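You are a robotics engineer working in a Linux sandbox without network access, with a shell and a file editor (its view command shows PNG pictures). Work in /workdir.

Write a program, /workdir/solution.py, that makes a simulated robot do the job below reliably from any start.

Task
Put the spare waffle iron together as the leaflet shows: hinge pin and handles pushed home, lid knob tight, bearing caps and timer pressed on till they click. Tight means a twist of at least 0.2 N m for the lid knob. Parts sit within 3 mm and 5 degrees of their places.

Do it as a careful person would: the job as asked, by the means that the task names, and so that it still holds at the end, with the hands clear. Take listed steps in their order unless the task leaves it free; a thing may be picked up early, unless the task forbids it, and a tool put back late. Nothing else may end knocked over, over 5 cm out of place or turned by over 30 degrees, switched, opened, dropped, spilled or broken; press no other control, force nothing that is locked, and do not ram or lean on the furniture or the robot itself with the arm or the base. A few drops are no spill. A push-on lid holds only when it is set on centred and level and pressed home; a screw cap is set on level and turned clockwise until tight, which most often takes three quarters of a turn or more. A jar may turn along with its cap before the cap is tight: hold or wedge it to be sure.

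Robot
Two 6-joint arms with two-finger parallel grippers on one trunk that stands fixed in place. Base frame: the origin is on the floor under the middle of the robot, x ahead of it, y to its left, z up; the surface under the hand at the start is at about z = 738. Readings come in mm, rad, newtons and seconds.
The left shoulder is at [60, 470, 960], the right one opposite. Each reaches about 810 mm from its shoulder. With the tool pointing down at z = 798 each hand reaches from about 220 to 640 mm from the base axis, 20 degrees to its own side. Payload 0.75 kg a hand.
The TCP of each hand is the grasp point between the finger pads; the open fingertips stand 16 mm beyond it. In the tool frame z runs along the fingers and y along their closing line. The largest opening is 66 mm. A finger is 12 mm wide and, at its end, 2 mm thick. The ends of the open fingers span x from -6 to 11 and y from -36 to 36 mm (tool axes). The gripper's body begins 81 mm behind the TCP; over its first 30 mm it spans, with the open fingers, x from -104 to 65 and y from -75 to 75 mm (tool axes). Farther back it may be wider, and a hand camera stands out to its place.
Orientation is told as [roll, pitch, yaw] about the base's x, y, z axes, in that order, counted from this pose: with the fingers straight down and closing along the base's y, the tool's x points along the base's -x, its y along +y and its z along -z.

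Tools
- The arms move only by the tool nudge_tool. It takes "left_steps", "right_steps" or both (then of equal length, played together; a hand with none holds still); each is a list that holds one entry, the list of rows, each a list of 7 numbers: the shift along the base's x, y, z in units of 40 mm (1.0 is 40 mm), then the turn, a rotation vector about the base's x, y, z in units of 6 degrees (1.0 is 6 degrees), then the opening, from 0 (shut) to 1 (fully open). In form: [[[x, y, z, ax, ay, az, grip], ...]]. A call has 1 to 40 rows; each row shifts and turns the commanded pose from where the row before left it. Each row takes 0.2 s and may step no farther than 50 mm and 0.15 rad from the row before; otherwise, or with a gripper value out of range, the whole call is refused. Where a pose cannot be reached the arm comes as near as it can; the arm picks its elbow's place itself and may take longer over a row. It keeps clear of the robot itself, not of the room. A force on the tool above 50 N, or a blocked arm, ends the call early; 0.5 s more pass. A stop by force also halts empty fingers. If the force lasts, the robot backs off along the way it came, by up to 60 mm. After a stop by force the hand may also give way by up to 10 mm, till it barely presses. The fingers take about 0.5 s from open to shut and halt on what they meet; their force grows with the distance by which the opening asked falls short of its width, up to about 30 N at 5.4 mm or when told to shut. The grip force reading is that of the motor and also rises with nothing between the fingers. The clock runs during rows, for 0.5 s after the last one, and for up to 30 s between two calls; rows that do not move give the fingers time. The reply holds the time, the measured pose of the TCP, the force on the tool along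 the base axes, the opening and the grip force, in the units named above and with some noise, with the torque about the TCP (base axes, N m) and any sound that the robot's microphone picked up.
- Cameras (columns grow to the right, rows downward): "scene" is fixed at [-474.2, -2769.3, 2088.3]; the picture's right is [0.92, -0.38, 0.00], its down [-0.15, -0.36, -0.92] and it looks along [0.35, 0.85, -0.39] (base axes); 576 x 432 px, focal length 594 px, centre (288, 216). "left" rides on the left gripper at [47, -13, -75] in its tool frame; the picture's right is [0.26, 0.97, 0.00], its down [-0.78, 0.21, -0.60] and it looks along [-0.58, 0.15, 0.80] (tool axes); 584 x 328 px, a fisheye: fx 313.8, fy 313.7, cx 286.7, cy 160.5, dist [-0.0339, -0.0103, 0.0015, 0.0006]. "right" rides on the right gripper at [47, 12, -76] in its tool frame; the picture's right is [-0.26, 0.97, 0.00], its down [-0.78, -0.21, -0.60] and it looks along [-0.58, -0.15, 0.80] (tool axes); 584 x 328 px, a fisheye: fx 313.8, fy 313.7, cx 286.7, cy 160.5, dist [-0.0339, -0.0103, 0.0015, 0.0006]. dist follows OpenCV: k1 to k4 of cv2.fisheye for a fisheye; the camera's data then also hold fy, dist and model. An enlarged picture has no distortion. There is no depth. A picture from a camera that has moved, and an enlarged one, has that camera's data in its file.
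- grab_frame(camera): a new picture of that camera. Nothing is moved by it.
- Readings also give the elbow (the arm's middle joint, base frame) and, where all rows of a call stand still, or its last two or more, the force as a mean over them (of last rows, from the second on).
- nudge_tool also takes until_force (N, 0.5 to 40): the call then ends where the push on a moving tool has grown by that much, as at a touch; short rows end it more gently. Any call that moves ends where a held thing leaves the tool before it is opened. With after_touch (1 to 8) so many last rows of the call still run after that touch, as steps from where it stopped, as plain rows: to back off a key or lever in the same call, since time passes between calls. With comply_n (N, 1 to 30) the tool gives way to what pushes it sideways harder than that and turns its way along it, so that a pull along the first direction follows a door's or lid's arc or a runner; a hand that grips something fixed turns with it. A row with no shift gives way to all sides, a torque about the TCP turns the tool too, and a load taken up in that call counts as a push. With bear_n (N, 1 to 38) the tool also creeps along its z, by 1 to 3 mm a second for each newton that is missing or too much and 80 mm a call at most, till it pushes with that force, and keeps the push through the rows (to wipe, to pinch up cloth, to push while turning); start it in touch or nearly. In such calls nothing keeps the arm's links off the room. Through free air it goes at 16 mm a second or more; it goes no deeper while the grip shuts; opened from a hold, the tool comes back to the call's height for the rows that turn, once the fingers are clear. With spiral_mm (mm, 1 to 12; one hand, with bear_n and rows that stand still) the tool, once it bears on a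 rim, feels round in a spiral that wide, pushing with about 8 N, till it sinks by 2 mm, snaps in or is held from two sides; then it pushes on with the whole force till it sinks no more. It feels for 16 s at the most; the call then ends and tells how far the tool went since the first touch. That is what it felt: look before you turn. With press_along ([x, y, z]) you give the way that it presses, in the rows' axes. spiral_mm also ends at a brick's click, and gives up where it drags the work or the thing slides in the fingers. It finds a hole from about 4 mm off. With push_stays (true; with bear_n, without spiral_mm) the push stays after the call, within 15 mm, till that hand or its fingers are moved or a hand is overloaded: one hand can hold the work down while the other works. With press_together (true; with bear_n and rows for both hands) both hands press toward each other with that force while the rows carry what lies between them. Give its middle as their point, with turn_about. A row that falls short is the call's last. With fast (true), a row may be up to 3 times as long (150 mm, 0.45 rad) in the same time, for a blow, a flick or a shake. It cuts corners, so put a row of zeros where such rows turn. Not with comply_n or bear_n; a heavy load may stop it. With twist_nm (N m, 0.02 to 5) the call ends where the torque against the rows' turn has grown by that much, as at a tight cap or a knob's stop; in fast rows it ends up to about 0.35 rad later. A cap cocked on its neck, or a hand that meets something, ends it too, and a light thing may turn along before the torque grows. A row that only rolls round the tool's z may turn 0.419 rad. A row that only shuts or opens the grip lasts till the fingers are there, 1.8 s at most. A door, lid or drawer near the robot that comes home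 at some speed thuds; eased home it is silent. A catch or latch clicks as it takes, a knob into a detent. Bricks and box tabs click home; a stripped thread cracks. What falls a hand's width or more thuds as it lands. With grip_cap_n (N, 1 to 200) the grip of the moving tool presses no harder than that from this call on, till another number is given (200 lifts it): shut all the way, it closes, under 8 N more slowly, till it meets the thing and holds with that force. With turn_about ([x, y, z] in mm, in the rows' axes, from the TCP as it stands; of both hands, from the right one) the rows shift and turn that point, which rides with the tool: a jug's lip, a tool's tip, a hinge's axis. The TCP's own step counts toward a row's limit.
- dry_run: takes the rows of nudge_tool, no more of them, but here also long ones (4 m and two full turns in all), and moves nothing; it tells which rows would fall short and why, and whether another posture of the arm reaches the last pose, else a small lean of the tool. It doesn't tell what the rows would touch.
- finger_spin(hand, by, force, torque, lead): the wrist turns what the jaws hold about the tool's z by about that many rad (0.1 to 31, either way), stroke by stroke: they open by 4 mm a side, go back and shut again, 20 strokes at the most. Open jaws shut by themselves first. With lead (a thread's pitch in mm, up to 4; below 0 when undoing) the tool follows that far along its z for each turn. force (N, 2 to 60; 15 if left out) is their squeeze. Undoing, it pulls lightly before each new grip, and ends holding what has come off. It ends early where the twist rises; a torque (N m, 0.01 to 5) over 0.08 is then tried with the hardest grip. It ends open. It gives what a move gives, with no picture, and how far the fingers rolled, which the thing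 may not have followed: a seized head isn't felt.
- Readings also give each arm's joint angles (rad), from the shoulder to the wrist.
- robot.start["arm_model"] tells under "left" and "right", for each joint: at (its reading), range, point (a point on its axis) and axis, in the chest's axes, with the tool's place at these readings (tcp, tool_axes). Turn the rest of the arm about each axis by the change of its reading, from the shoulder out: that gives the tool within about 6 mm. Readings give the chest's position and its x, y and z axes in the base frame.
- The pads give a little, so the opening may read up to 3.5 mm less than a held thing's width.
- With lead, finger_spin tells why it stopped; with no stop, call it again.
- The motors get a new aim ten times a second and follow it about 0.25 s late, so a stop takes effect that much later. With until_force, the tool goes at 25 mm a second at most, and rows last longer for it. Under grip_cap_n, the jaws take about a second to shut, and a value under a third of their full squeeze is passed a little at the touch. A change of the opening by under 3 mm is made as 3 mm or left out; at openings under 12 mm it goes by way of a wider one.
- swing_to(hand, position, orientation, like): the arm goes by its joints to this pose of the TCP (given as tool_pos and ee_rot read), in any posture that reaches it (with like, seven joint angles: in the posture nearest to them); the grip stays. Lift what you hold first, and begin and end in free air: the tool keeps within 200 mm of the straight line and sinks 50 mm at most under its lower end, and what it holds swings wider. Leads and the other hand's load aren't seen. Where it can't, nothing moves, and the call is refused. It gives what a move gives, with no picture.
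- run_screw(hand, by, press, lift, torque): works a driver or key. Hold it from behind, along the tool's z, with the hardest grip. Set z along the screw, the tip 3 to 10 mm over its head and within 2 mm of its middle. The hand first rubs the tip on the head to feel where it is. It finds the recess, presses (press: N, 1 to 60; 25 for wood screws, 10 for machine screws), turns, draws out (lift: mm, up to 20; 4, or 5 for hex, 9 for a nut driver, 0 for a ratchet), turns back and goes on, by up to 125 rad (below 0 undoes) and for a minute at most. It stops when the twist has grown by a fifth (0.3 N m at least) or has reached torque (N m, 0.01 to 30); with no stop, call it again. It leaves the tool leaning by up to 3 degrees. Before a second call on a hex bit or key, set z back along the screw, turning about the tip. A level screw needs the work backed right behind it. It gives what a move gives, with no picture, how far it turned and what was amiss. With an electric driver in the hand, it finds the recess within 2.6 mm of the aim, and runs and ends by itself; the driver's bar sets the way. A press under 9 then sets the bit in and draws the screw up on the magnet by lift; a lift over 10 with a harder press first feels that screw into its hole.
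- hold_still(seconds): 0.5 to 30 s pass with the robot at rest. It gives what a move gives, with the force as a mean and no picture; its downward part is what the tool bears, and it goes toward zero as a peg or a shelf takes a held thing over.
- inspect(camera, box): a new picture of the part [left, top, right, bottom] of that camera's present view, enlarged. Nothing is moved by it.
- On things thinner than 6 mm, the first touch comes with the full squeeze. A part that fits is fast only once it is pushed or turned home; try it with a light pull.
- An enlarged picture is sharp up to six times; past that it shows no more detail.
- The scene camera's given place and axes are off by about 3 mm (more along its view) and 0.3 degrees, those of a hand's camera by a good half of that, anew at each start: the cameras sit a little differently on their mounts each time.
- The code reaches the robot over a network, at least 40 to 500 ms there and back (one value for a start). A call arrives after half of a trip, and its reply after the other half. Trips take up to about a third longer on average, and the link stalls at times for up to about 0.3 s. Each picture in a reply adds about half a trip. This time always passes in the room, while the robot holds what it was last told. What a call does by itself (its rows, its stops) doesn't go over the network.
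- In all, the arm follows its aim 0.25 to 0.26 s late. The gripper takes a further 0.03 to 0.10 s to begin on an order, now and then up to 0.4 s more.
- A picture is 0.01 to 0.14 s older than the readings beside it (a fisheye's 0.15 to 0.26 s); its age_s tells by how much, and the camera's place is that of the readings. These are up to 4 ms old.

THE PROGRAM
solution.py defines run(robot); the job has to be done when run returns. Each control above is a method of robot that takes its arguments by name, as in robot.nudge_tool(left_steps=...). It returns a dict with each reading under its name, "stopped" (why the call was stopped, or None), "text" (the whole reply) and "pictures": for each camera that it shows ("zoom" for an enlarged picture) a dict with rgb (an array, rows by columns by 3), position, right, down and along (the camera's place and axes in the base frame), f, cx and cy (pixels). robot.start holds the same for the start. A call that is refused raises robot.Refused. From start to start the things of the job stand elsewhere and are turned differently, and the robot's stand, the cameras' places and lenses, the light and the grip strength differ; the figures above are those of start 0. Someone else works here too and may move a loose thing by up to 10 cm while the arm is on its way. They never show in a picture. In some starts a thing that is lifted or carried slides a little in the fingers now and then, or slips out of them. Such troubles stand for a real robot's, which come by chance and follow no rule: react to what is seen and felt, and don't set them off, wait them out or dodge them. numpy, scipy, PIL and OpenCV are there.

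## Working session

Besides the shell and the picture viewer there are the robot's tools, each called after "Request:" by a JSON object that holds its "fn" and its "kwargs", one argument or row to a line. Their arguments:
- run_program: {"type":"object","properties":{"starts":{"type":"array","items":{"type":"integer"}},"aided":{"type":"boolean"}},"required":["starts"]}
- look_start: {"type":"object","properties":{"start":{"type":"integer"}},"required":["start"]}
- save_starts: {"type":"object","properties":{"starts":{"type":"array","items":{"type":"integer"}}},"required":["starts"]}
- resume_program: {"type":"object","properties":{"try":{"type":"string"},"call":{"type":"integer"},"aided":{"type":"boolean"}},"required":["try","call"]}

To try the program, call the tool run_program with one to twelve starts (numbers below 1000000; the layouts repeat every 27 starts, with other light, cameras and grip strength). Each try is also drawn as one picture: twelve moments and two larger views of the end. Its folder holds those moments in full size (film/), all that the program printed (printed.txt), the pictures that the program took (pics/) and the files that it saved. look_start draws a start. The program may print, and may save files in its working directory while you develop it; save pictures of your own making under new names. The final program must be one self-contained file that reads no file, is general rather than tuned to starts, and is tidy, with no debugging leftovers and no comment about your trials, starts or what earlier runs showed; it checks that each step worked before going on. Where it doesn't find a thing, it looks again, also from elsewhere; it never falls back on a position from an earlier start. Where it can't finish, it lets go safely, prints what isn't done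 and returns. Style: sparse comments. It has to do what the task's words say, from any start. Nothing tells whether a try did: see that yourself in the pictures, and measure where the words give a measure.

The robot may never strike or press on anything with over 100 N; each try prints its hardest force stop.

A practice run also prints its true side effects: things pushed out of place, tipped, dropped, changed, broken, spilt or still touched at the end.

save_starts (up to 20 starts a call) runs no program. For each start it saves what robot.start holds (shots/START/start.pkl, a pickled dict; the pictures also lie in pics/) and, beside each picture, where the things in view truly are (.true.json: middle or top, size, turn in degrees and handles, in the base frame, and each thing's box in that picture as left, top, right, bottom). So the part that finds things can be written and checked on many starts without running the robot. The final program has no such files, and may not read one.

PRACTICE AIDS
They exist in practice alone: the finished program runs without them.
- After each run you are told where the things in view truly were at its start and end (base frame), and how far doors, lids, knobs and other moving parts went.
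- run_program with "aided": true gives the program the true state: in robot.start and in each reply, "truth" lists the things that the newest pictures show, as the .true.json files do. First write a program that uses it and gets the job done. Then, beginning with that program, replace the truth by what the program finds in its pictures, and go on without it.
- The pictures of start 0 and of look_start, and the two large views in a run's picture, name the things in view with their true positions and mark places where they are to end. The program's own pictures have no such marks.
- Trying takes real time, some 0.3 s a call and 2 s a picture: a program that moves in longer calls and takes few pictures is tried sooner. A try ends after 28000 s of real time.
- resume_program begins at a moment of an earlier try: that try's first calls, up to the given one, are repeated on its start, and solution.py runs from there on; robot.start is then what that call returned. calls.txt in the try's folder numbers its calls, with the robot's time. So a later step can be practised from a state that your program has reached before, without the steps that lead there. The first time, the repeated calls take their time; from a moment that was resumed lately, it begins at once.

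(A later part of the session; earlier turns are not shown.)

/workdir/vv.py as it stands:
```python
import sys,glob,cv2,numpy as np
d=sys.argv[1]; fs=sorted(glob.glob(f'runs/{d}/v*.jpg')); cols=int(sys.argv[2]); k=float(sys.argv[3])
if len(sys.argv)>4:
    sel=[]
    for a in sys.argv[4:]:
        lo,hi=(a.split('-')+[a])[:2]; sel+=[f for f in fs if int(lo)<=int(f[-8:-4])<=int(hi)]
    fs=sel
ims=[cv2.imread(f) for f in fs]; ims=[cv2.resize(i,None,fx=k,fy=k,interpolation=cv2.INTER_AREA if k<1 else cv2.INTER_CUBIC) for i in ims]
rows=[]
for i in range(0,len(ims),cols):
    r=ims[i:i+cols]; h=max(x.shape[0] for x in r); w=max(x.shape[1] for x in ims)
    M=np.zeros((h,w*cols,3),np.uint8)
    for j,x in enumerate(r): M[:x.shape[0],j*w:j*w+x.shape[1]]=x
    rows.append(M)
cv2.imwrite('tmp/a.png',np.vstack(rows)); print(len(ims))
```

```bash
cd /workdir && sed -n '1105,1216p' runs/055_start54/out.txt | cut -c1-190
```

```text
    v946 l bearing cap   ok  m0.63 n122 s 0.6 d(-0.0 0.3 -0.1 | -0.0 0.0 0.1) err [-1.1  -0.67 -0.05] 0.7
    v946 l drip pan      ok  m0.77 n 48 s 3.1 d(0.3 0.3 -0.0 | -0.3 0.3 -0.1) err [-2.05 -1.07 -1.79] 0.7
    v946 l eared grid    ok  m0.80 n 30 s 2.7 d(0.0 -0.5 0.0 | 0.1 0.2 0.0) err [-1.74 -1.3  -0.47] 0.0
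    v946 l bossed grid   ok  m0.66 n 16 s 3.3 d(0.1 -0.2 -0.2 | 0.1 0.1 -0.0) err [-1.56 -0.92 -0.85] 0.0
   REPORT c946 lid vs seat (-0.3 -0.3 0.7 | 0.6 0.1 0.6) truth [396.0, -205.0, 896.0] z[873.0, 920.0] yaw -87.0 tilt 0
    v951 r bossed grid   ok  m0.63 n 25 s 0.7 d(0.2 0.1 -0.1 | -0.1 -0.0 0.0) err [-1.35 -1.14 -0.88] -0.0
    v951 r eared grid    ok  m0.85 n 13 s 2.1 d(-0.2 0.2 0.4 | 0.4 -0.0 0.4) err [-1.4  -1.33 -0.34] 0.5
    v951 r lid           ok  m0.69 n226 s 0.6 d(-0.1 0.5 0.6 | 0.6 0.2 1.3) err [-1.04 -0.22  1.1 ] 0.9
    v952 l frame         ok  m0.56 n219 s 4.4 d(-1.1 0.2 0.0 | 0.0 0.0 0.3) err [ 0.27  0.06 -0.76] 0.3
    v952 l housing       ok  m0.68 n180 s 3.3 d(0.7 -0.2 -0.1 | 0.0 -0.0 -0.0) err [ 0.22 -1.78 -0.53] 0.4
    v952 l drip pan      ok  m0.66 n172 s 6.3 d(0.1 -0.4 0.0 | 0.5 -0.0 -0.8) err [-1.51 -0.62 -1.79] 0.4
    v952 l bearing cap   ok  m0.68 n 60 s 2.0 d(0.2 0.0 0.1 | 0.3 -0.1 -0.2) err [-1.44 -0.15 -0.04] 0.9
    v952 l eared grid    ok  m0.72 n 36 s 1.5 d(-0.1 -0.2 -0.1 | 0.1 0.1 -0.1) err [-1.45 -1.38 -0.4 ] 0.5
    v952 l bossed grid   ok  m0.66 n 16 s 2.9 d(-0.1 -0.1 -0.2 | 0.0 -0.0 -0.0) err [-1.26 -0.99 -1.05] -0.0
    v952 l lid           ok  m0.75 n196 s 2.3 d(-0.8 0.3 -0.3 | -0.2 0.1 -0.2) err [-0.87  0.46  0.8 ] 0.8
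   REPORT c952 lid vs seat (-0.8 0.7 0.4 | 0.5 0.3 1.0) truth [396.0, -205.0, 896.0] z[873.0, 919.0] yaw -87.0 tilt 0
   REPORT c952 lid vs seat (-0.7 -0.3 0.4 | 0.5 0.3 0.5) truth [396.0, -205.0, 896.0] z[873.0, 919.0] yaw -87.0 tilt 0
#### attempt done=10 hinge pin c952 t1910 cpu196
## saved s10 952
== take hinge pin right c952 r 264 tilt 10 slant 0
    v954 r hinge pin     BAD m0.24 n123 s 9.1 d(-2.4 -4.5 0.1 | 0.0 -0.0 -5.7) err [-25.52 -25.96  -0.71] -46.2
    v954 r hinge pin     BAD m0.35 n135 s35.3 d(46.2 -6.6 0.1 | 0.0 -0.0 -2.8) err [-25.52 -25.96  -0.71] -46.2
    v954 r hinge pin     BAD m0.39 n116 s 7.6 d(53.1 9.2 0.3 | 0.0 0.0 -13.4) err [-25.52 -25.96  -0.71] -46.2
LOST c954 hinge pin
TROUBLE c954 Trouble('the hinge pin is not where it was') | <lambda> do_step fit_pin plug_in install fetch take take reach_for sight
    v956 r lid           ok  m0.78 n240 s 2.7 d(1.4 -0.4 -0.1 | -0.3 -0.1 0.1) err [-1.09 -0.79  0.82] 0.8
    v956 r frame         ok  m0.56 n175 s 6.1 d(-1.1 0.1 -0.1 | 0.1 -0.0 -0.2) err [-0.18 -0.29 -0.74] 0.1
    v956 r drip pan      ok  m0.77 n148 s13.3 d(-1.1 0.4 0.2 | 0.1 -0.8 0.1) err [-1.95 -1.5  -1.88] 0.4
    v956 r housing       ok  m0.74 n129 s13.1 d(-1.8 -0.3 0.1 | 0.2 -0.0 0.1) err [-0.49 -1.63 -0.47] 0.2
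    v956 r bearing cap   ok  m0.72 n 46 s 1.8 d(-0.1 -0.4 -0.0 | 0.3 -0.4 -0.2) err [ 0.95 -0.79 -0.32] 0.8
    v956 r eared grid    ok  m0.57 n 32 s 1.4 d(-0.1 -0.1 0.1 | -0.0 0.0 -0.3) err [-2.16 -1.29 -0.35] 0.1
    v956 r bearing cap   ok  m0.69 n 31 s 6.3 d(-0.3 -0.5 -0.4 | 0.1 0.0 0.3) err [-1.41 -0.71 -0.19] 1.0
    v956 r handle        ok  m0.89 n 22 s 2.1 d(-0.7 0.5 -0.1 | -0.1 -0.2 -0.5) err [ 1.04 -0.45  0.15] 0.1
    v956 r bossed grid   ok  m0.73 n 17 s 2.2 d(-0.3 -0.0 0.2 | -0.1 -0.1 -0.0) err [-1.7  -0.58 -0.99] 0.0
=== look right [ 317. -400.  747.] turn 0 c956 cpu 198 ['hinge pin']
    v958 r housing       ok  m0.58 n 64 s 4.4 d(-1.0 -0.2 -0.2 | 0.0 -0.0 0.1) err [-0.35 -0.78 -0.44] 0.2
    v958 r frame         ok  m0.72 n175 s13.9 d(2.2 -0.0 -0.8 | 0.0 -0.1 0.1) err [-0.31 -0.65 -0.72] 0.2
    v958 r lid           ok  m0.81 n183 s 2.4 d(0.5 0.2 -0.5 | 0.0 -0.0 0.1) err [-1.03 -0.48  0.7 ] 0.9
    v958 r drip pan      ok  m0.87 n 32 s 6.3 d(-1.0 -0.1 -0.5 | 0.1 -0.3 -0.3) err [-1.97 -1.97 -2.06] 0.3
    v958 r handle        ok  m0.78 n 23 s 3.5 d(-0.4 -0.8 -0.9 | -0.0 0.1 -0.0) err [ 2.68  1.94 -0.72] 0.9
    v958 r handle        ok  m0.84 n 79 s 6.2 d(0.3 0.3 0.6 | 0.9 -0.2 -0.1) err [ 1.47 -0.25  0.74] 0.1
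    v958 r bearing cap   ok  m0.62 n 64 s 2.0 d(0.2 0.1 0.1 | 0.1 -0.4 -0.4) err [ 1.22 -0.63 -0.21] 0.6
    v958 r timer         ok  m0.76 n 53 s 0.8 d(0.3 0.4 -0.2 | -0.0 -0.0 -0.0) err [ 5.19 -1.4  -0.68] 1.2
    v958 r lid knob      ok  m0.85 n 31 s 0.9 d(0.3 -0.1 0.3 | 0.0 -0.0 0.0) err [ 5.33 -2.49 -0.63] -0.0
      try v959 hinge pin     r0.73 GOOD m0.73 n206 s 5.2 tint 0.95 sh[1. 1. 1. 1.] f[0.59 0.68 0.78 0.54] at [ 344. -375.]  true hinge pin 2 mm 1 deg
    v959 r hinge pin     ok  m0.73 n206 s 5.2 d(-0.0 -1.5 0.1 | -0.0 0.0 -1.9) err [ 2.24 -0.82 -0.67] 1.1
=== look right [ 344. -375.  747.] turn 0 c959 cpu 200 []
    v961 r housing       ok  m0.61 n 71 s16.9 d(-1.5 -0.5 0.2 | 0.0 -0.1 0.0) err [-0.37 -0.3  -0.09] 0.3
    v961 r frame         ok  m0.78 n205 s 3.0 d(0.8 -0.0 -0.2 | 0.0 0.0 0.0) err [-0.07 -0.54 -0.66] 0.2
    v961 r lid           ok  m0.84 n194 s 1.2 d(0.3 0.1 -0.1 | 0.0 0.0 0.0) err [-0.8  -0.12  0.81] 0.9
    v961 r drip pan      ok  m0.87 n 29 s 0.9 d(-0.2 -0.0 -0.1 | 0.1 -0.0 -0.2) err [-1.73 -1.67 -1.97] 0.3
    v961 r handle        ok  m0.79 n 21 s 1.1 d(-0.2 -0.2 -0.4 | -0.0 0.0 0.0) err [ 2.67  1.94 -0.67] 0.9
    v961 r handle        ok  m0.83 n105 s 2.9 d(0.2 -0.3 0.4 | 0.2 0.6 -0.4) err [ 1.49 -0.13  1.03] 0.1
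    v961 r bearing cap   ok  m0.70 n 79 s 0.9 d(0.2 0.1 0.2 | 0.2 -0.1 -0.0) err [ 1.3  -0.44 -0.06] 0.5
    v961 r timer         ok  m0.74 n 69 s 1.3 d(0.2 -0.1 -0.4 | -0.0 -0.0 0.1) err [ 5.2  -1.39 -0.66] 1.2
    v961 r lid knob      ok  m0.83 n 33 s 0.5 d(-0.1 -0.1 -0.2 | -0.0 0.0 0.0) err [ 5.34 -2.47 -0.6 ] 0.0
    v961 r hinge pin     ok  m0.70 n 72 s 8.7 d(-0.3 0.2 -0.1 | 0.0 0.0 1.0) err [ 2.4  -0.74 -0.65] 1.5
== take hinge pin right c963 r 273 tilt 0 slant 0
    v966 r hinge pin     ok  m0.83 n 96 s 5.8 d(1.4 0.4 0.4 | 0.0 0.1 -0.8) err [ 2.27 -2.11 -0.63] 0.7
    v966 r frame         ok  m0.58 n288 s 2.8 d(0.2 -0.2 -0.6 | 0.0 0.0 -0.1) err [-0.03 -0.64 -0.66] 0.2
    v966 r drip pan      ok  m0.63 n 26 s 1.9 d(0.0 0.0 0.4 | 0.1 0.2 -0.0) err [-1.74 -1.86 -1.87] 0.3
      adv c971 r F0.0 left -0.5 off (0.4 -0.4 -0.5 | -0.3 0.1 0.1) w35.7 f[-0. -0.  5.] dq[-0.2  0.   0.4  0.  -0.2 -0.4]
    v974 r hinge pin     ok  m0.82 n 95 s 3.0 d(0.0 0.5 1.5 | 1.0 1.3 -0.4) err [ 3.56 -2.5   0.94] 0.1
   held w18.8 (-1.2 0.0 -1.1 | 1.2 0.7 0.3)
    v978 r hinge pin     ok  m0.78 n 90 s 1.6 d(0.1 0.6 1.4 | 1.2 1.3 -0.3) err [4.47 0.65 2.56] -0.2
   !! call 979 nudge_tool {'stopped': 'stopped in row 5 (right hand): the force on the tool passed its limit at 66 N (the readings are from after the stop); the commanded pose is now the mea
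      adv c981 r F0.0 left 47.5 off (3.9 -0.7 47.5 | 0.3 -0.9 -0.0) w18.8 f[ 0. -1. 26.] dq[ 0.1  2.5  0.9 -0.6 -0.4  0.8]
      adv c982 r F2.0 left 47.6 off (3.6 -1.0 47.6 | 0.1 -1.0 -0.3) w18.8 f[ 8. -1. 19.] dq[ 0.1  1.4  1.4 -0.4 -0.2  0.4]
      adv c983 r F4.7 left 48.0 off (2.0 -1.9 48.0 | 0.1 -0.9 -1.0) w18.8 f[13. -0. 12.] dq[ 0.2  1.3  1.3 -0.3 -0.3 -0.4]
      adv c984 r F6.0 left 47.4 off (1.2 -1.9 47.4 | 0.1 -0.9 -1.0) w18.8 f[ 8. -1. 21.] dq[ 0.3  2.   1.1 -0.1 -0.  -0.5]
    v989 r hinge pin     ok  m0.58 n 58 s11.9 d(10.4 -4.3 -0.0 | 0.0 -0.0 1.7) err [19.76 24.34 -0.65] -0.7
    v989 r frame         ok  m0.78 n164 s11.0 d(-1.8 -0.3 1.2 | 0.0 0.1 0.1) err [-0.43  0.25 -0.65] 0.2
    v989 r timer         ok  m0.71 n 49 s 1.0 d(0.4 0.4 0.1 | 0.0 -0.0 0.0) err [ 4.9  -0.76 -0.65] 1.3
    v989 r lid knob      ok  m0.81 n 35 s 1.2 d(-0.1 0.1 -0.5 | 0.0 0.0 0.0) err [ 5.11 -1.89 -0.69] 0.0
== take hinge pin right c989 r 439 tilt 0 slant 0
    v991 r hinge pin     ok  m0.49 n130 s 9.6 d(-1.7 5.7 0.4 | 0.0 -0.1 1.1) err [21.94 29.09 -0.62] 0.5
    v991 r handle        ok  m0.75 n 82 s 2.2 d(0.1 -0.3 0.2 | 0.0 -0.1 -0.1) err [ 2.38  2.57 -0.72] 0.9
      adv c995 r F0.0 left 2.9 off (0.7 -0.2 2.9 | -0.0 -0.4 -0.0) w35.8 f[3. 0. 4.] dq[ 0.   1.   0.2  0.3 -0.1 -0. ]
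      adv c996 r F0.0 left -0.5 off (-0.8 -0.1 -0.5 | 0.0 0.1 0.0) w35.8 f[-7.  0.  4.] dq[ 0.1  0.8 -0.2  0.2 -0.3  0. ]
    v999 r hinge pin     ok  m0.47 n119 s 7.9 d(1.4 -0.1 -2.1 | -1.3 -1.4 -1.6) err [23.23 28.76 -1.77] -0.8
   held w18.8 (-0.6 -0.2 0.5 | 1.3 1.3 1.4)
    v1004 r hinge pin     ok  m0.51 n157 s 6.0 d(0.6 -0.8 0.7 | 1.6 -0.5 -1.4) err [34.13  1.76  5.34] -2.0
    v1004 r frame         BAD m0.58 n294 s32.6 d(-1.3 -0.7 1.0 | -0.1 -0.1 0.6) err [-0.38  0.23 -0.67] 0.2
    v1004 r housing       ok  m0.59 n164 s 7.7 d(-0.9 0.7 -0.4 | -0.5 0.0 -0.2) err [-1.23  0.63 -0.06] 1.2
    v1004 r lid           ok  m0.50 n109 s 1.4 d(-0.3 -0.3 0.1 | 0.1 0.1 0.0) err [-0.89  0.93  0.82] 0.9
    v1004 r drip pan      ok  m0.69 n108 s10.0 d(0.2 -1.3 -0.2 | 0.6 -0.0 0.2) err [-1.52 -0.78 -1.94] 0.2
    v1005 l hinge pin     BAD m0.39 n149 s 6.4 d(-0.3 1.2 -0.9 | 1.1 0.0 -0.3) err [33.59  1.15  5.25] -2.1
    v1005 l frame         ok  m0.52 n370 s 6.8 d(0.4 -1.3 1.0 | -0.2 -0.1 -0.2) err [-0.1   0.31 -0.77] 0.2
    v1005 l lid           ok  m0.71 n295 s10.9 d(-0.6 0.9 -0.7 | -0.1 0.1 -0.3) err [-0.33  1.03  0.55] 0.8
    v1005 l housing       ok  m0.56 n253 s 3.3 d(-0.0 0.1 0.3 | 0.1 0.0 -0.2) err [-0.88  0.63 -0.06] 1.2
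    v1005 l drip pan      ok  m0.56 n224 s13.2 d(0.3 -1.3 -0.6 | 0.2 0.3 0.2) err [-1.12 -0.82 -1.91] 0.1
    v1005 l bearing cap   ok  m0.80 n213 s 1.4 d(0.0 0.2 -0.2 | 0.0 -0.2 -0.3) err [-1.41  0.24 -0.05] 0.8
    v1005 l bossed grid   ok  m0.45 n 28 s 1.4 d(0.1 -0.1 0.3 | 0.0 0.1 -0.0) err [-1.54  1.   -0.65] -0.0
    v1008 r hinge pin     BAD m0.46 n148 s 9.0 d(-1.0 -0.2 -0.2 | -0.3 0.1 1.1) err [33.05  2.4   3.87] -1.9
    v1008 r hinge pin     BAD m0.48 n116 s13.3 d(3.1 -2.1 -7.6 | -11.9 -2.6 -3.5) err [33.05  2.4   3.87] -1.9
    v1008 r hinge pin     BAD m0.53 n129 s 7.0 d(6.2 -0.0 -10.3 | -11.4 -11.5 2.2) err [33.05  2.4   3.87] -1.9
    v1008 r frame         BAD m0.45 n356 s 6.3 d(-0.5 -0.0 -0.3 | 0.0 0.0 -0.0) err [-0.13  0.26 -0.54] 0.2
    v1008 r housing       ok  m0.55 n137 s 4.0 d(-0.1 0.1 -0.4 | -0.3 0.0 -0.2) err [-1.03  0.65  0.03] 1.2
    v1008 r lid           BAD m0.40 n102 s 0.2 d(0.0 0.0 0.0 | 0.0 0.0 -0.0) err [-0.43  1.04  0.68] 0.8
    v1008 r drip pan      ok  m0.70 n101 s 7.0 d(-0.2 -0.7 0.1 | -0.2 0.0 -0.0) err [-0.91 -0.84 -1.91] 0.1
    v1008 r bearing cap   ok  m0.74 n 53 s 6.9 d(0.2 0.1 -0.1 | 0.0 -0.4 0.0) err [-1.35  0.4  -0.14] 0.8
    v1009 l hinge pin     BAD m0.35 n173 s19.2 d(-0.6 2.0 -1.7 | 1.6 -0.1 0.5) err [32.76  2.31  3.95] -1.9
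    v1009 l hinge pin     BAD m0.39 n151 s 4.1 d(-1.6 2.2 -1.0 | 2.9 -0.4 2.3) err [32.76  2.31  3.95] -1.9
    v1009 l hinge pin     BAD m0.38 n145 s 3.4 d(-0.1 2.1 5.0 | 3.2 -11.1 2.7) err [32.76  2.31  3.95] -1.9
    v1009 l frame         ok  m0.49 n373 s 4.0 d(0.1 -0.5 0.2 | -0.1 -0.0 -0.1) err [-0.03  0.25 -0.6 ] 0.2
    v1009 l lid           ok  m0.69 n269 s 6.7 d(-0.3 0.4 -0.2 | -0.0 -0.0 -0.2) err [-0.04  1.18  0.52] 0.7
    v1009 l bearing cap   ok  m0.78 n259 s 0.3 d(-0.0 -0.0 -0.1 | 0.0 -0.0 -0.1) err [-1.3   0.43 -0.15] 0.8
    v1009 l housing       ok  m0.53 n211 s 2.7 d(0.2 -0.1 0.2 | 0.1 0.0 -0.1) err [-0.91  0.67  0.02] 1.1
    v1009 l drip pan      ok  m0.64 n141 s 7.7 d(0.2 -0.8 -0.4 | 0.1 0.3 0.3) err [-0.63 -0.86 -1.97] 0.1
    v1009 l bossed grid   BAD m0.40 n 28 s 1.1 d(-0.1 0.1 0.1 | -0.1 -0.0 0.0) err [-1.42  1.05 -0.71] 0.0
TROUBLE c1009 Trouble('the hinge pin is not seen against its seat') | <lambda> do_step fit_pin plug_in install line_up study
    v1012 r hinge pin     BAD m0.38 n118 s 3.5 d(0.3 -0.7 -3.1 | -3.8 -0.6 -0.2) err [22.01 31.63  6.05] -2.3
```

```bash
cd /workdir && rm -f tmp/a.png; python vv.py 055_start54 2 1 966 974 978 989 991 1004; sed -n '975,990p' runs/055_start54/calls.txt | cut -c1-260; cat src/f_arm.py
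```

```text
6
975 1986.8 s nudge_tool
976 1995.5 s nudge_tool
977 1996.8 s nudge_tool
978 1997.1 s grab_frame
979 1998.9 s nudge_tool
980 2000.0 s swing_to
981 2002.5 s nudge_tool
982 2004.3 s nudge_tool
983 2006.1 s nudge_tool
984 2007.9 s nudge_tool
985 2009.3 s nudge_tool
986 2011.1 s nudge_tool
987 2013.5 s nudge_tool
988 2015.5 s nudge_tool
989 2015.8 s grab_frame
990 2022.8 s nudge_tool


# ---------------------------------------------------------------- the arms

DRAG, DRAG_BY_LOAD = vec(0.1, 0.27, 0.1, 0.14, 0.15, 0.14) * DEG, vec(0, 0.06, 0.06, 0, 0, 0) * DEG
GIVE = vec(0.88, 0.23, 0.23, 0.85, 0.9, 3.0) * DEG
SAG = vec(0, 0.65, 0.6, 0, 0, 0)
EASE, STRAIN, STRENGTH = 10.0, 10.3, 10.6
Q_MID = vec(0.5, 0.3, 1.5, 0, 1.2, 0)
DRIFT = spread(0.45, 0.45, 0.45, 0.08, 0.08, 0.08)
FINGER = np.array([(-1.6, 0, 16), (8.5, 0, 16), (8.5, 1.3, 16), (-1.6, 1.3, 16), (18, 5, -34), (18, 25, -34),
                   (-29, 7, -60), (-29, 25, -60), (18, 7, -60), (18, 25, -60)])
KNUCKLE = np.array([(21 + 11 * np.cos(a), y, 11 * np.sin(a) - 46) for a in np.arange(12) * np.pi / 6 for y in (5, 26)]
                   + [(x, y, -66) for x in (-28, 24) for y in (6, 30)])


def corners(x, y, z):
    return np.array([(a, b, c) for a in x for b in y for c in z], float)


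def crust(points, step):
    """Points all over the convex hull of some corners."""
    found = []
    for a, b, c in points[ConvexHull(points).simplices]:
        n = int(1.5 * np.linalg.norm([b - a, c - a, c - b], axis=1).max() / step) + 1
        i, j = np.nonzero(np.add.outer(np.arange(n + 1), np.arange(n + 1)) <= n)
        found.append(a + np.outer(i / n, b - a) + np.outer(j / n, c - a))
    return thinned(np.vstack(found), step)


JAW = [FINGER, KNUCKLE, corners((-26, 22), (5, 40), (-95, -64))]
PALM = [corners((-30, 25), pm(63), (-102, -74)), corners(pm(28), pm(32), (-220, -100)),
        corners((-112, -58), pm(22), (-137, -92)), corners((-60, -28), pm(20), (-137, -105)),
        corners((25, 66), pm(26), (-102, -64))]
JAW_POINTS = np.vstack([crust(FINGER, 3.0)[crust(FINGER, 3.0)[:, 2] > -15]] + [crust(P, 9.0) for P in JAW])
PALM_POINTS = np.vstack([crust(P, 18.0) for P in PALM])
JAW_SOLIDS, PALM_SOLIDS = [hull(P) for P in JAW], [hull(P) for P in PALM]


def hand_points(width):
    jaw = JAW_POINTS + EY * width / 2
    return np.vstack([jaw, jaw * (1, -1, 1), PALM_POINTS])


def hand_shape(width):
    s = Shape(1)
    for body in PALM_SOLIDS:
        s.solid(body)
    for body in JAW_SOLIDS:
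        for k in BOTH:
            s.solid(Convex(body.n * (1, k, 1), body.d + body.n[:, 1] * width / 2))
    return s


def finger_edges(width):
    s = Shape(1.5)
    for k in BOTH:
        back, front, outer, heel, brow = [(x, k * (y + width / 2), z) for x, y, z in (
            (-1.62, -0.13, 16), (8.45, -0.13, 16), (8.45, 1.14, 16), (-23.5, 5.94, -45), (15.65, 18.96, -22))]
        s.line(front, back, (0, -k, 0), EZ, weight=3)
        s.line(back, heel, (0, -k, 0), (-1, 0, 0.15))
        s.line(outer, brow, (0, k, 0.4), (1, 0, 0.25))
    return s.done()


def from_platform(P):
    """Distances from the slab that carries the arms."""
    return np.linalg.norm(np.maximum(P[:, ::2] - (178, 838), 0), axis=1)


def from_body(hand, T):
    P = apply(T, PALM_POINTS)
    return min(from_platform(P).min(), np.linalg.norm((P - shoulder(hand))[:, :2], axis=1).min() - 35)


def read_pose(reply, hand):
    roll, pitch, yaw = reply[hand + "_ee_rot"]
    return pose(reply[hand + "_tool_pos"], rz(yaw) @ ry(pitch) @ rx(roll) @ DOWN)


class Arm:
    """One arm: where its tool truly is, and the rows that bring it somewhere in spite of play and sag."""

    def __init__(self, hand, start, belief):
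        self.hand, self.belief = hand, belief
        self.errors = np.zeros(36)
        deviation = np.r_[vec(1.5, 0.6, 0.6, 3.5, 2.5, 4) * DEG, np.full(6, 0.25 * DEG),
                          vec(0, 0.03, 0.08, 0.3, 0.3, 0) * DEG, 5, 5, 5, np.full(3, 0.35 * DEG),
                          0.8, 0.8, 0.8, np.full(3, 0.1 * DEG), np.sqrt(np.diag(DRIFT))]
        belief.add(self, np.diag(deviation ** 2))
        self.held = self.hold = self.touching = self.eased = self.watched = self.q = None
        self.borne, self.borne_at, self.slipped = 0.0, np.zeros(3), False
        self.grip, self.bias, self.side, self.pushing = 1.0, np.zeros(6), np.zeros(6), np.zeros(3)
        self.note(start)
        self.lose_track()
        self.given_mount = inv(read_pose(start, hand)) @ Camera(start["pictures"][hand]).T
        self.lens = Camera(start["pictures"][hand])
        self.eye = Body(belief, self, self.given_mount, spread(1.8, 1.8, 1.8, 0.17, 0.17, 0.17))
        self.fingers = Body(belief, self, np.eye(4), np.zeros((6, 6)))

    def note(self, reply):
        q = np.delete(np.array(reply[self.hand + "_joint angles"], float), 2)
        finer = joints_for(self.hand, read_pose(reply, self.hand))
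        if finer is not None and np.abs(finer - q).max() < 0.004:
            q = finer
        if self.q is not None:
            far, turned = gap(forward(self.hand, q), forward(self.hand, self.q))
            kept = np.exp(-far / 200 - turned / 1.5)
            self.errors[30:] *= kept
            self.belief.fade(slice(self.at.stop - 6, self.at.stop), kept, (1 - kept ** 2) * DRIFT)
        self.q = self.last = q
        self.width = reply[self.hand + "_gripper_width"]
        self.force = np.array(reply.get(self.hand + "_mean force", reply[self.hand + "_contact_force"]))

    def has_hold(self):
        return not self.slipped and self.width > max(self.hold.width - 6, 0.4 * self.hold.width)

    def load(self, q):
        return weight_torques(self.hand, q) + torques(self.hand, q, -EZ * self.borne, self.borne_at)

    def effort(self, q, weight):
        """How hard it is for the shoulder to raise a weight; it holds and lowers more than it raises."""
        return weight_torques(self.hand, q)[1] + 0.6 * torques(self.hand, q, -EZ * weight)[1]

    def _offsets(self, q):
        e = self.errors
        return e[:6] + e[6:12] * (q - Q_MID) + e[12:18] * self.load(q)

    def _ends(self):
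        S = pose(shoulder(self.hand))
        return S @ screw(self.errors[18:24]) @ inv(S), screw(self.errors[24:30] + self.errors[30:])

    def pose(self, q=None):
        q = self.q if q is None else q
        base, tool = self._ends()
        return base @ forward(self.hand, q + self._offsets(q)) @ tool

    def joints(self, T, margin=0.05):
        """The readings at which the tool truly is at T, or None."""
        base, tool = self._ends()
        q = joints_for(self.hand, inv(base) @ T @ inv(tool))
        if q is None or margin and T[0, 3] < 420 and from_body(self.hand, T) < 12:
            return None
        q = q - self._offsets(q - self.errors[:6])
        inside = np.all(q > Q_LOW + margin) and np.all(q < Q_HIGH - margin)
        return q if inside and q[2] > 0.3 + margin and q[4] > 0.15 + margin else None

    def slopes(self):
        axes, points, T = arm_axes(self.hand, self.q + self._offsets(self.q))
        J = np.vstack([(np.cross(axes, T[:3, 3] - points) @ T[:3, :3]).T, (axes @ T[:3, :3]).T])
        G = np.zeros((6, len(self.belief.P)))
        G[:, self.at] = np.hstack([J, J * (self.q - Q_MID), J * self.load(self.q),
                                   adjoint(inv(T) @ pose(shoulder(self.hand))), np.eye(6), np.eye(6)])
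        return G

    def shift(self, dx):
        self.errors = self.errors + dx

    def sag(self, q):
        return GIVE * (self.load(q) - (1 - SAG) * weight_torques(self.hand, q))

    def drag(self, q):
        """How far friction lets each joint trail its aim."""
        return DRAG + DRAG_BY_LOAD * np.abs(self.load(q))

    def softness(self, way):
        """How far the tool gives along a direction, in mm for each newton."""
        return 1000 * GIVE @ torques(self.hand, self.q, way) ** 2

    def rows(self, path, push=None):
        """Rows for a list of joint readings; push is a force that the tool is to exert at the end."""
        rows, self.eased = [], None
        for k, q in enumerate(path):
            drag = self.drag(q)
            self.side = np.clip(self.side + (q - self.last) / (0.04 * DEG + 0.1 * drag), -1, 1)
            self.aim = q - self.sag(q) - self.bias + self.side * drag
            if push is not None:
                self.aim = self.aim + GIVE * torques(self.hand, q, push[k])
            rows += self.rows_to(forward(self.hand, self.aim))
            self.last = q
        return rows

    def rows_to(self, T):
        shift = T[:3, 3] - self.command[:3, 3]
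        turn = rotvec(T[:3, :3] @ self.command[:3, :3].T)
        n = int(max(np.linalg.norm(shift) / 48, np.linalg.norm(turn) / 0.145)) + 1
        self.command = T
        return [[*map(float, shift / 40 / n), *map(float, turn / (6 * DEG) / n), self.grip]] * n

    def still(self, count):
        return [[0.0] * 6 + [self.grip]] * count

    def learn(self):
        """After a move through free air: correct the sag by where the joints came to rest."""
        if self.side[1] < 0 and self.effort(self.q, self.borne) > STRENGTH:
            return
        off, drag = self.q - self.aim - self.sag(self.q) - self.bias, self.drag(self.q)
        sliding = np.abs(self.side) > 0.9
        beyond = off - np.clip(off, -drag, drag)
        self.bias += np.where(sliding, 0.5 * (off + self.side * drag + beyond), beyond)
        self.side = np.clip(-(self.q - self.aim - self.sag(self.q) - self.bias) / drag, -1, 1)
        if np.abs(self.bias).max() > 2 * DEG:
            self.bias[:] = 0
            self.lose_track()

    def lose_track(self):
        """After a stop the robot's own aim is not known; it is to be set to where the arm is."""
        self.side[:] = 0
        self.aim = self.q - self.sag(self.q) - self.bias
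        self.command = self.astray = forward(self.hand, self.aim)

    def limbs(self, q=None):
        elbow, wrist, _ = arm_points(self.hand, self.q if q is None else q)
        return np.vstack([np.linspace(shoulder(self.hand), elbow, 6)[2:], np.linspace(elbow, wrist, 9)[1:]])

    def mask(self, view):
        covered = np.zeros(view.free.shape, np.uint8)
        back = inv(self.eye.local)
        for k in BOTH:
            for piece in (FINGER, KNUCKLE):
                P = apply(back, (piece + EY * self.width / 2) * (1, k, 1))
                P = P[P[:, 2] > 1]
                rim = P[ConvexHull(P[:, :2] / P[:, 2:]).vertices]
                rim = np.concatenate([np.linspace(rim[i - 1], rim[i], 8) for i in range(len(rim))])
                cv2.fillPoly(covered, [np.clip(view.cam.pixels(rim), -9000, 9000).round().astype(np.int32)], 1)
        grow = 2 * int(1.5 + view.cam.f[0] / 300) + 1
        view.free = (cv2.dilate(covered, np.ones((grow, grow))) == 0) & (view.rgb.max(2) > 0)
```

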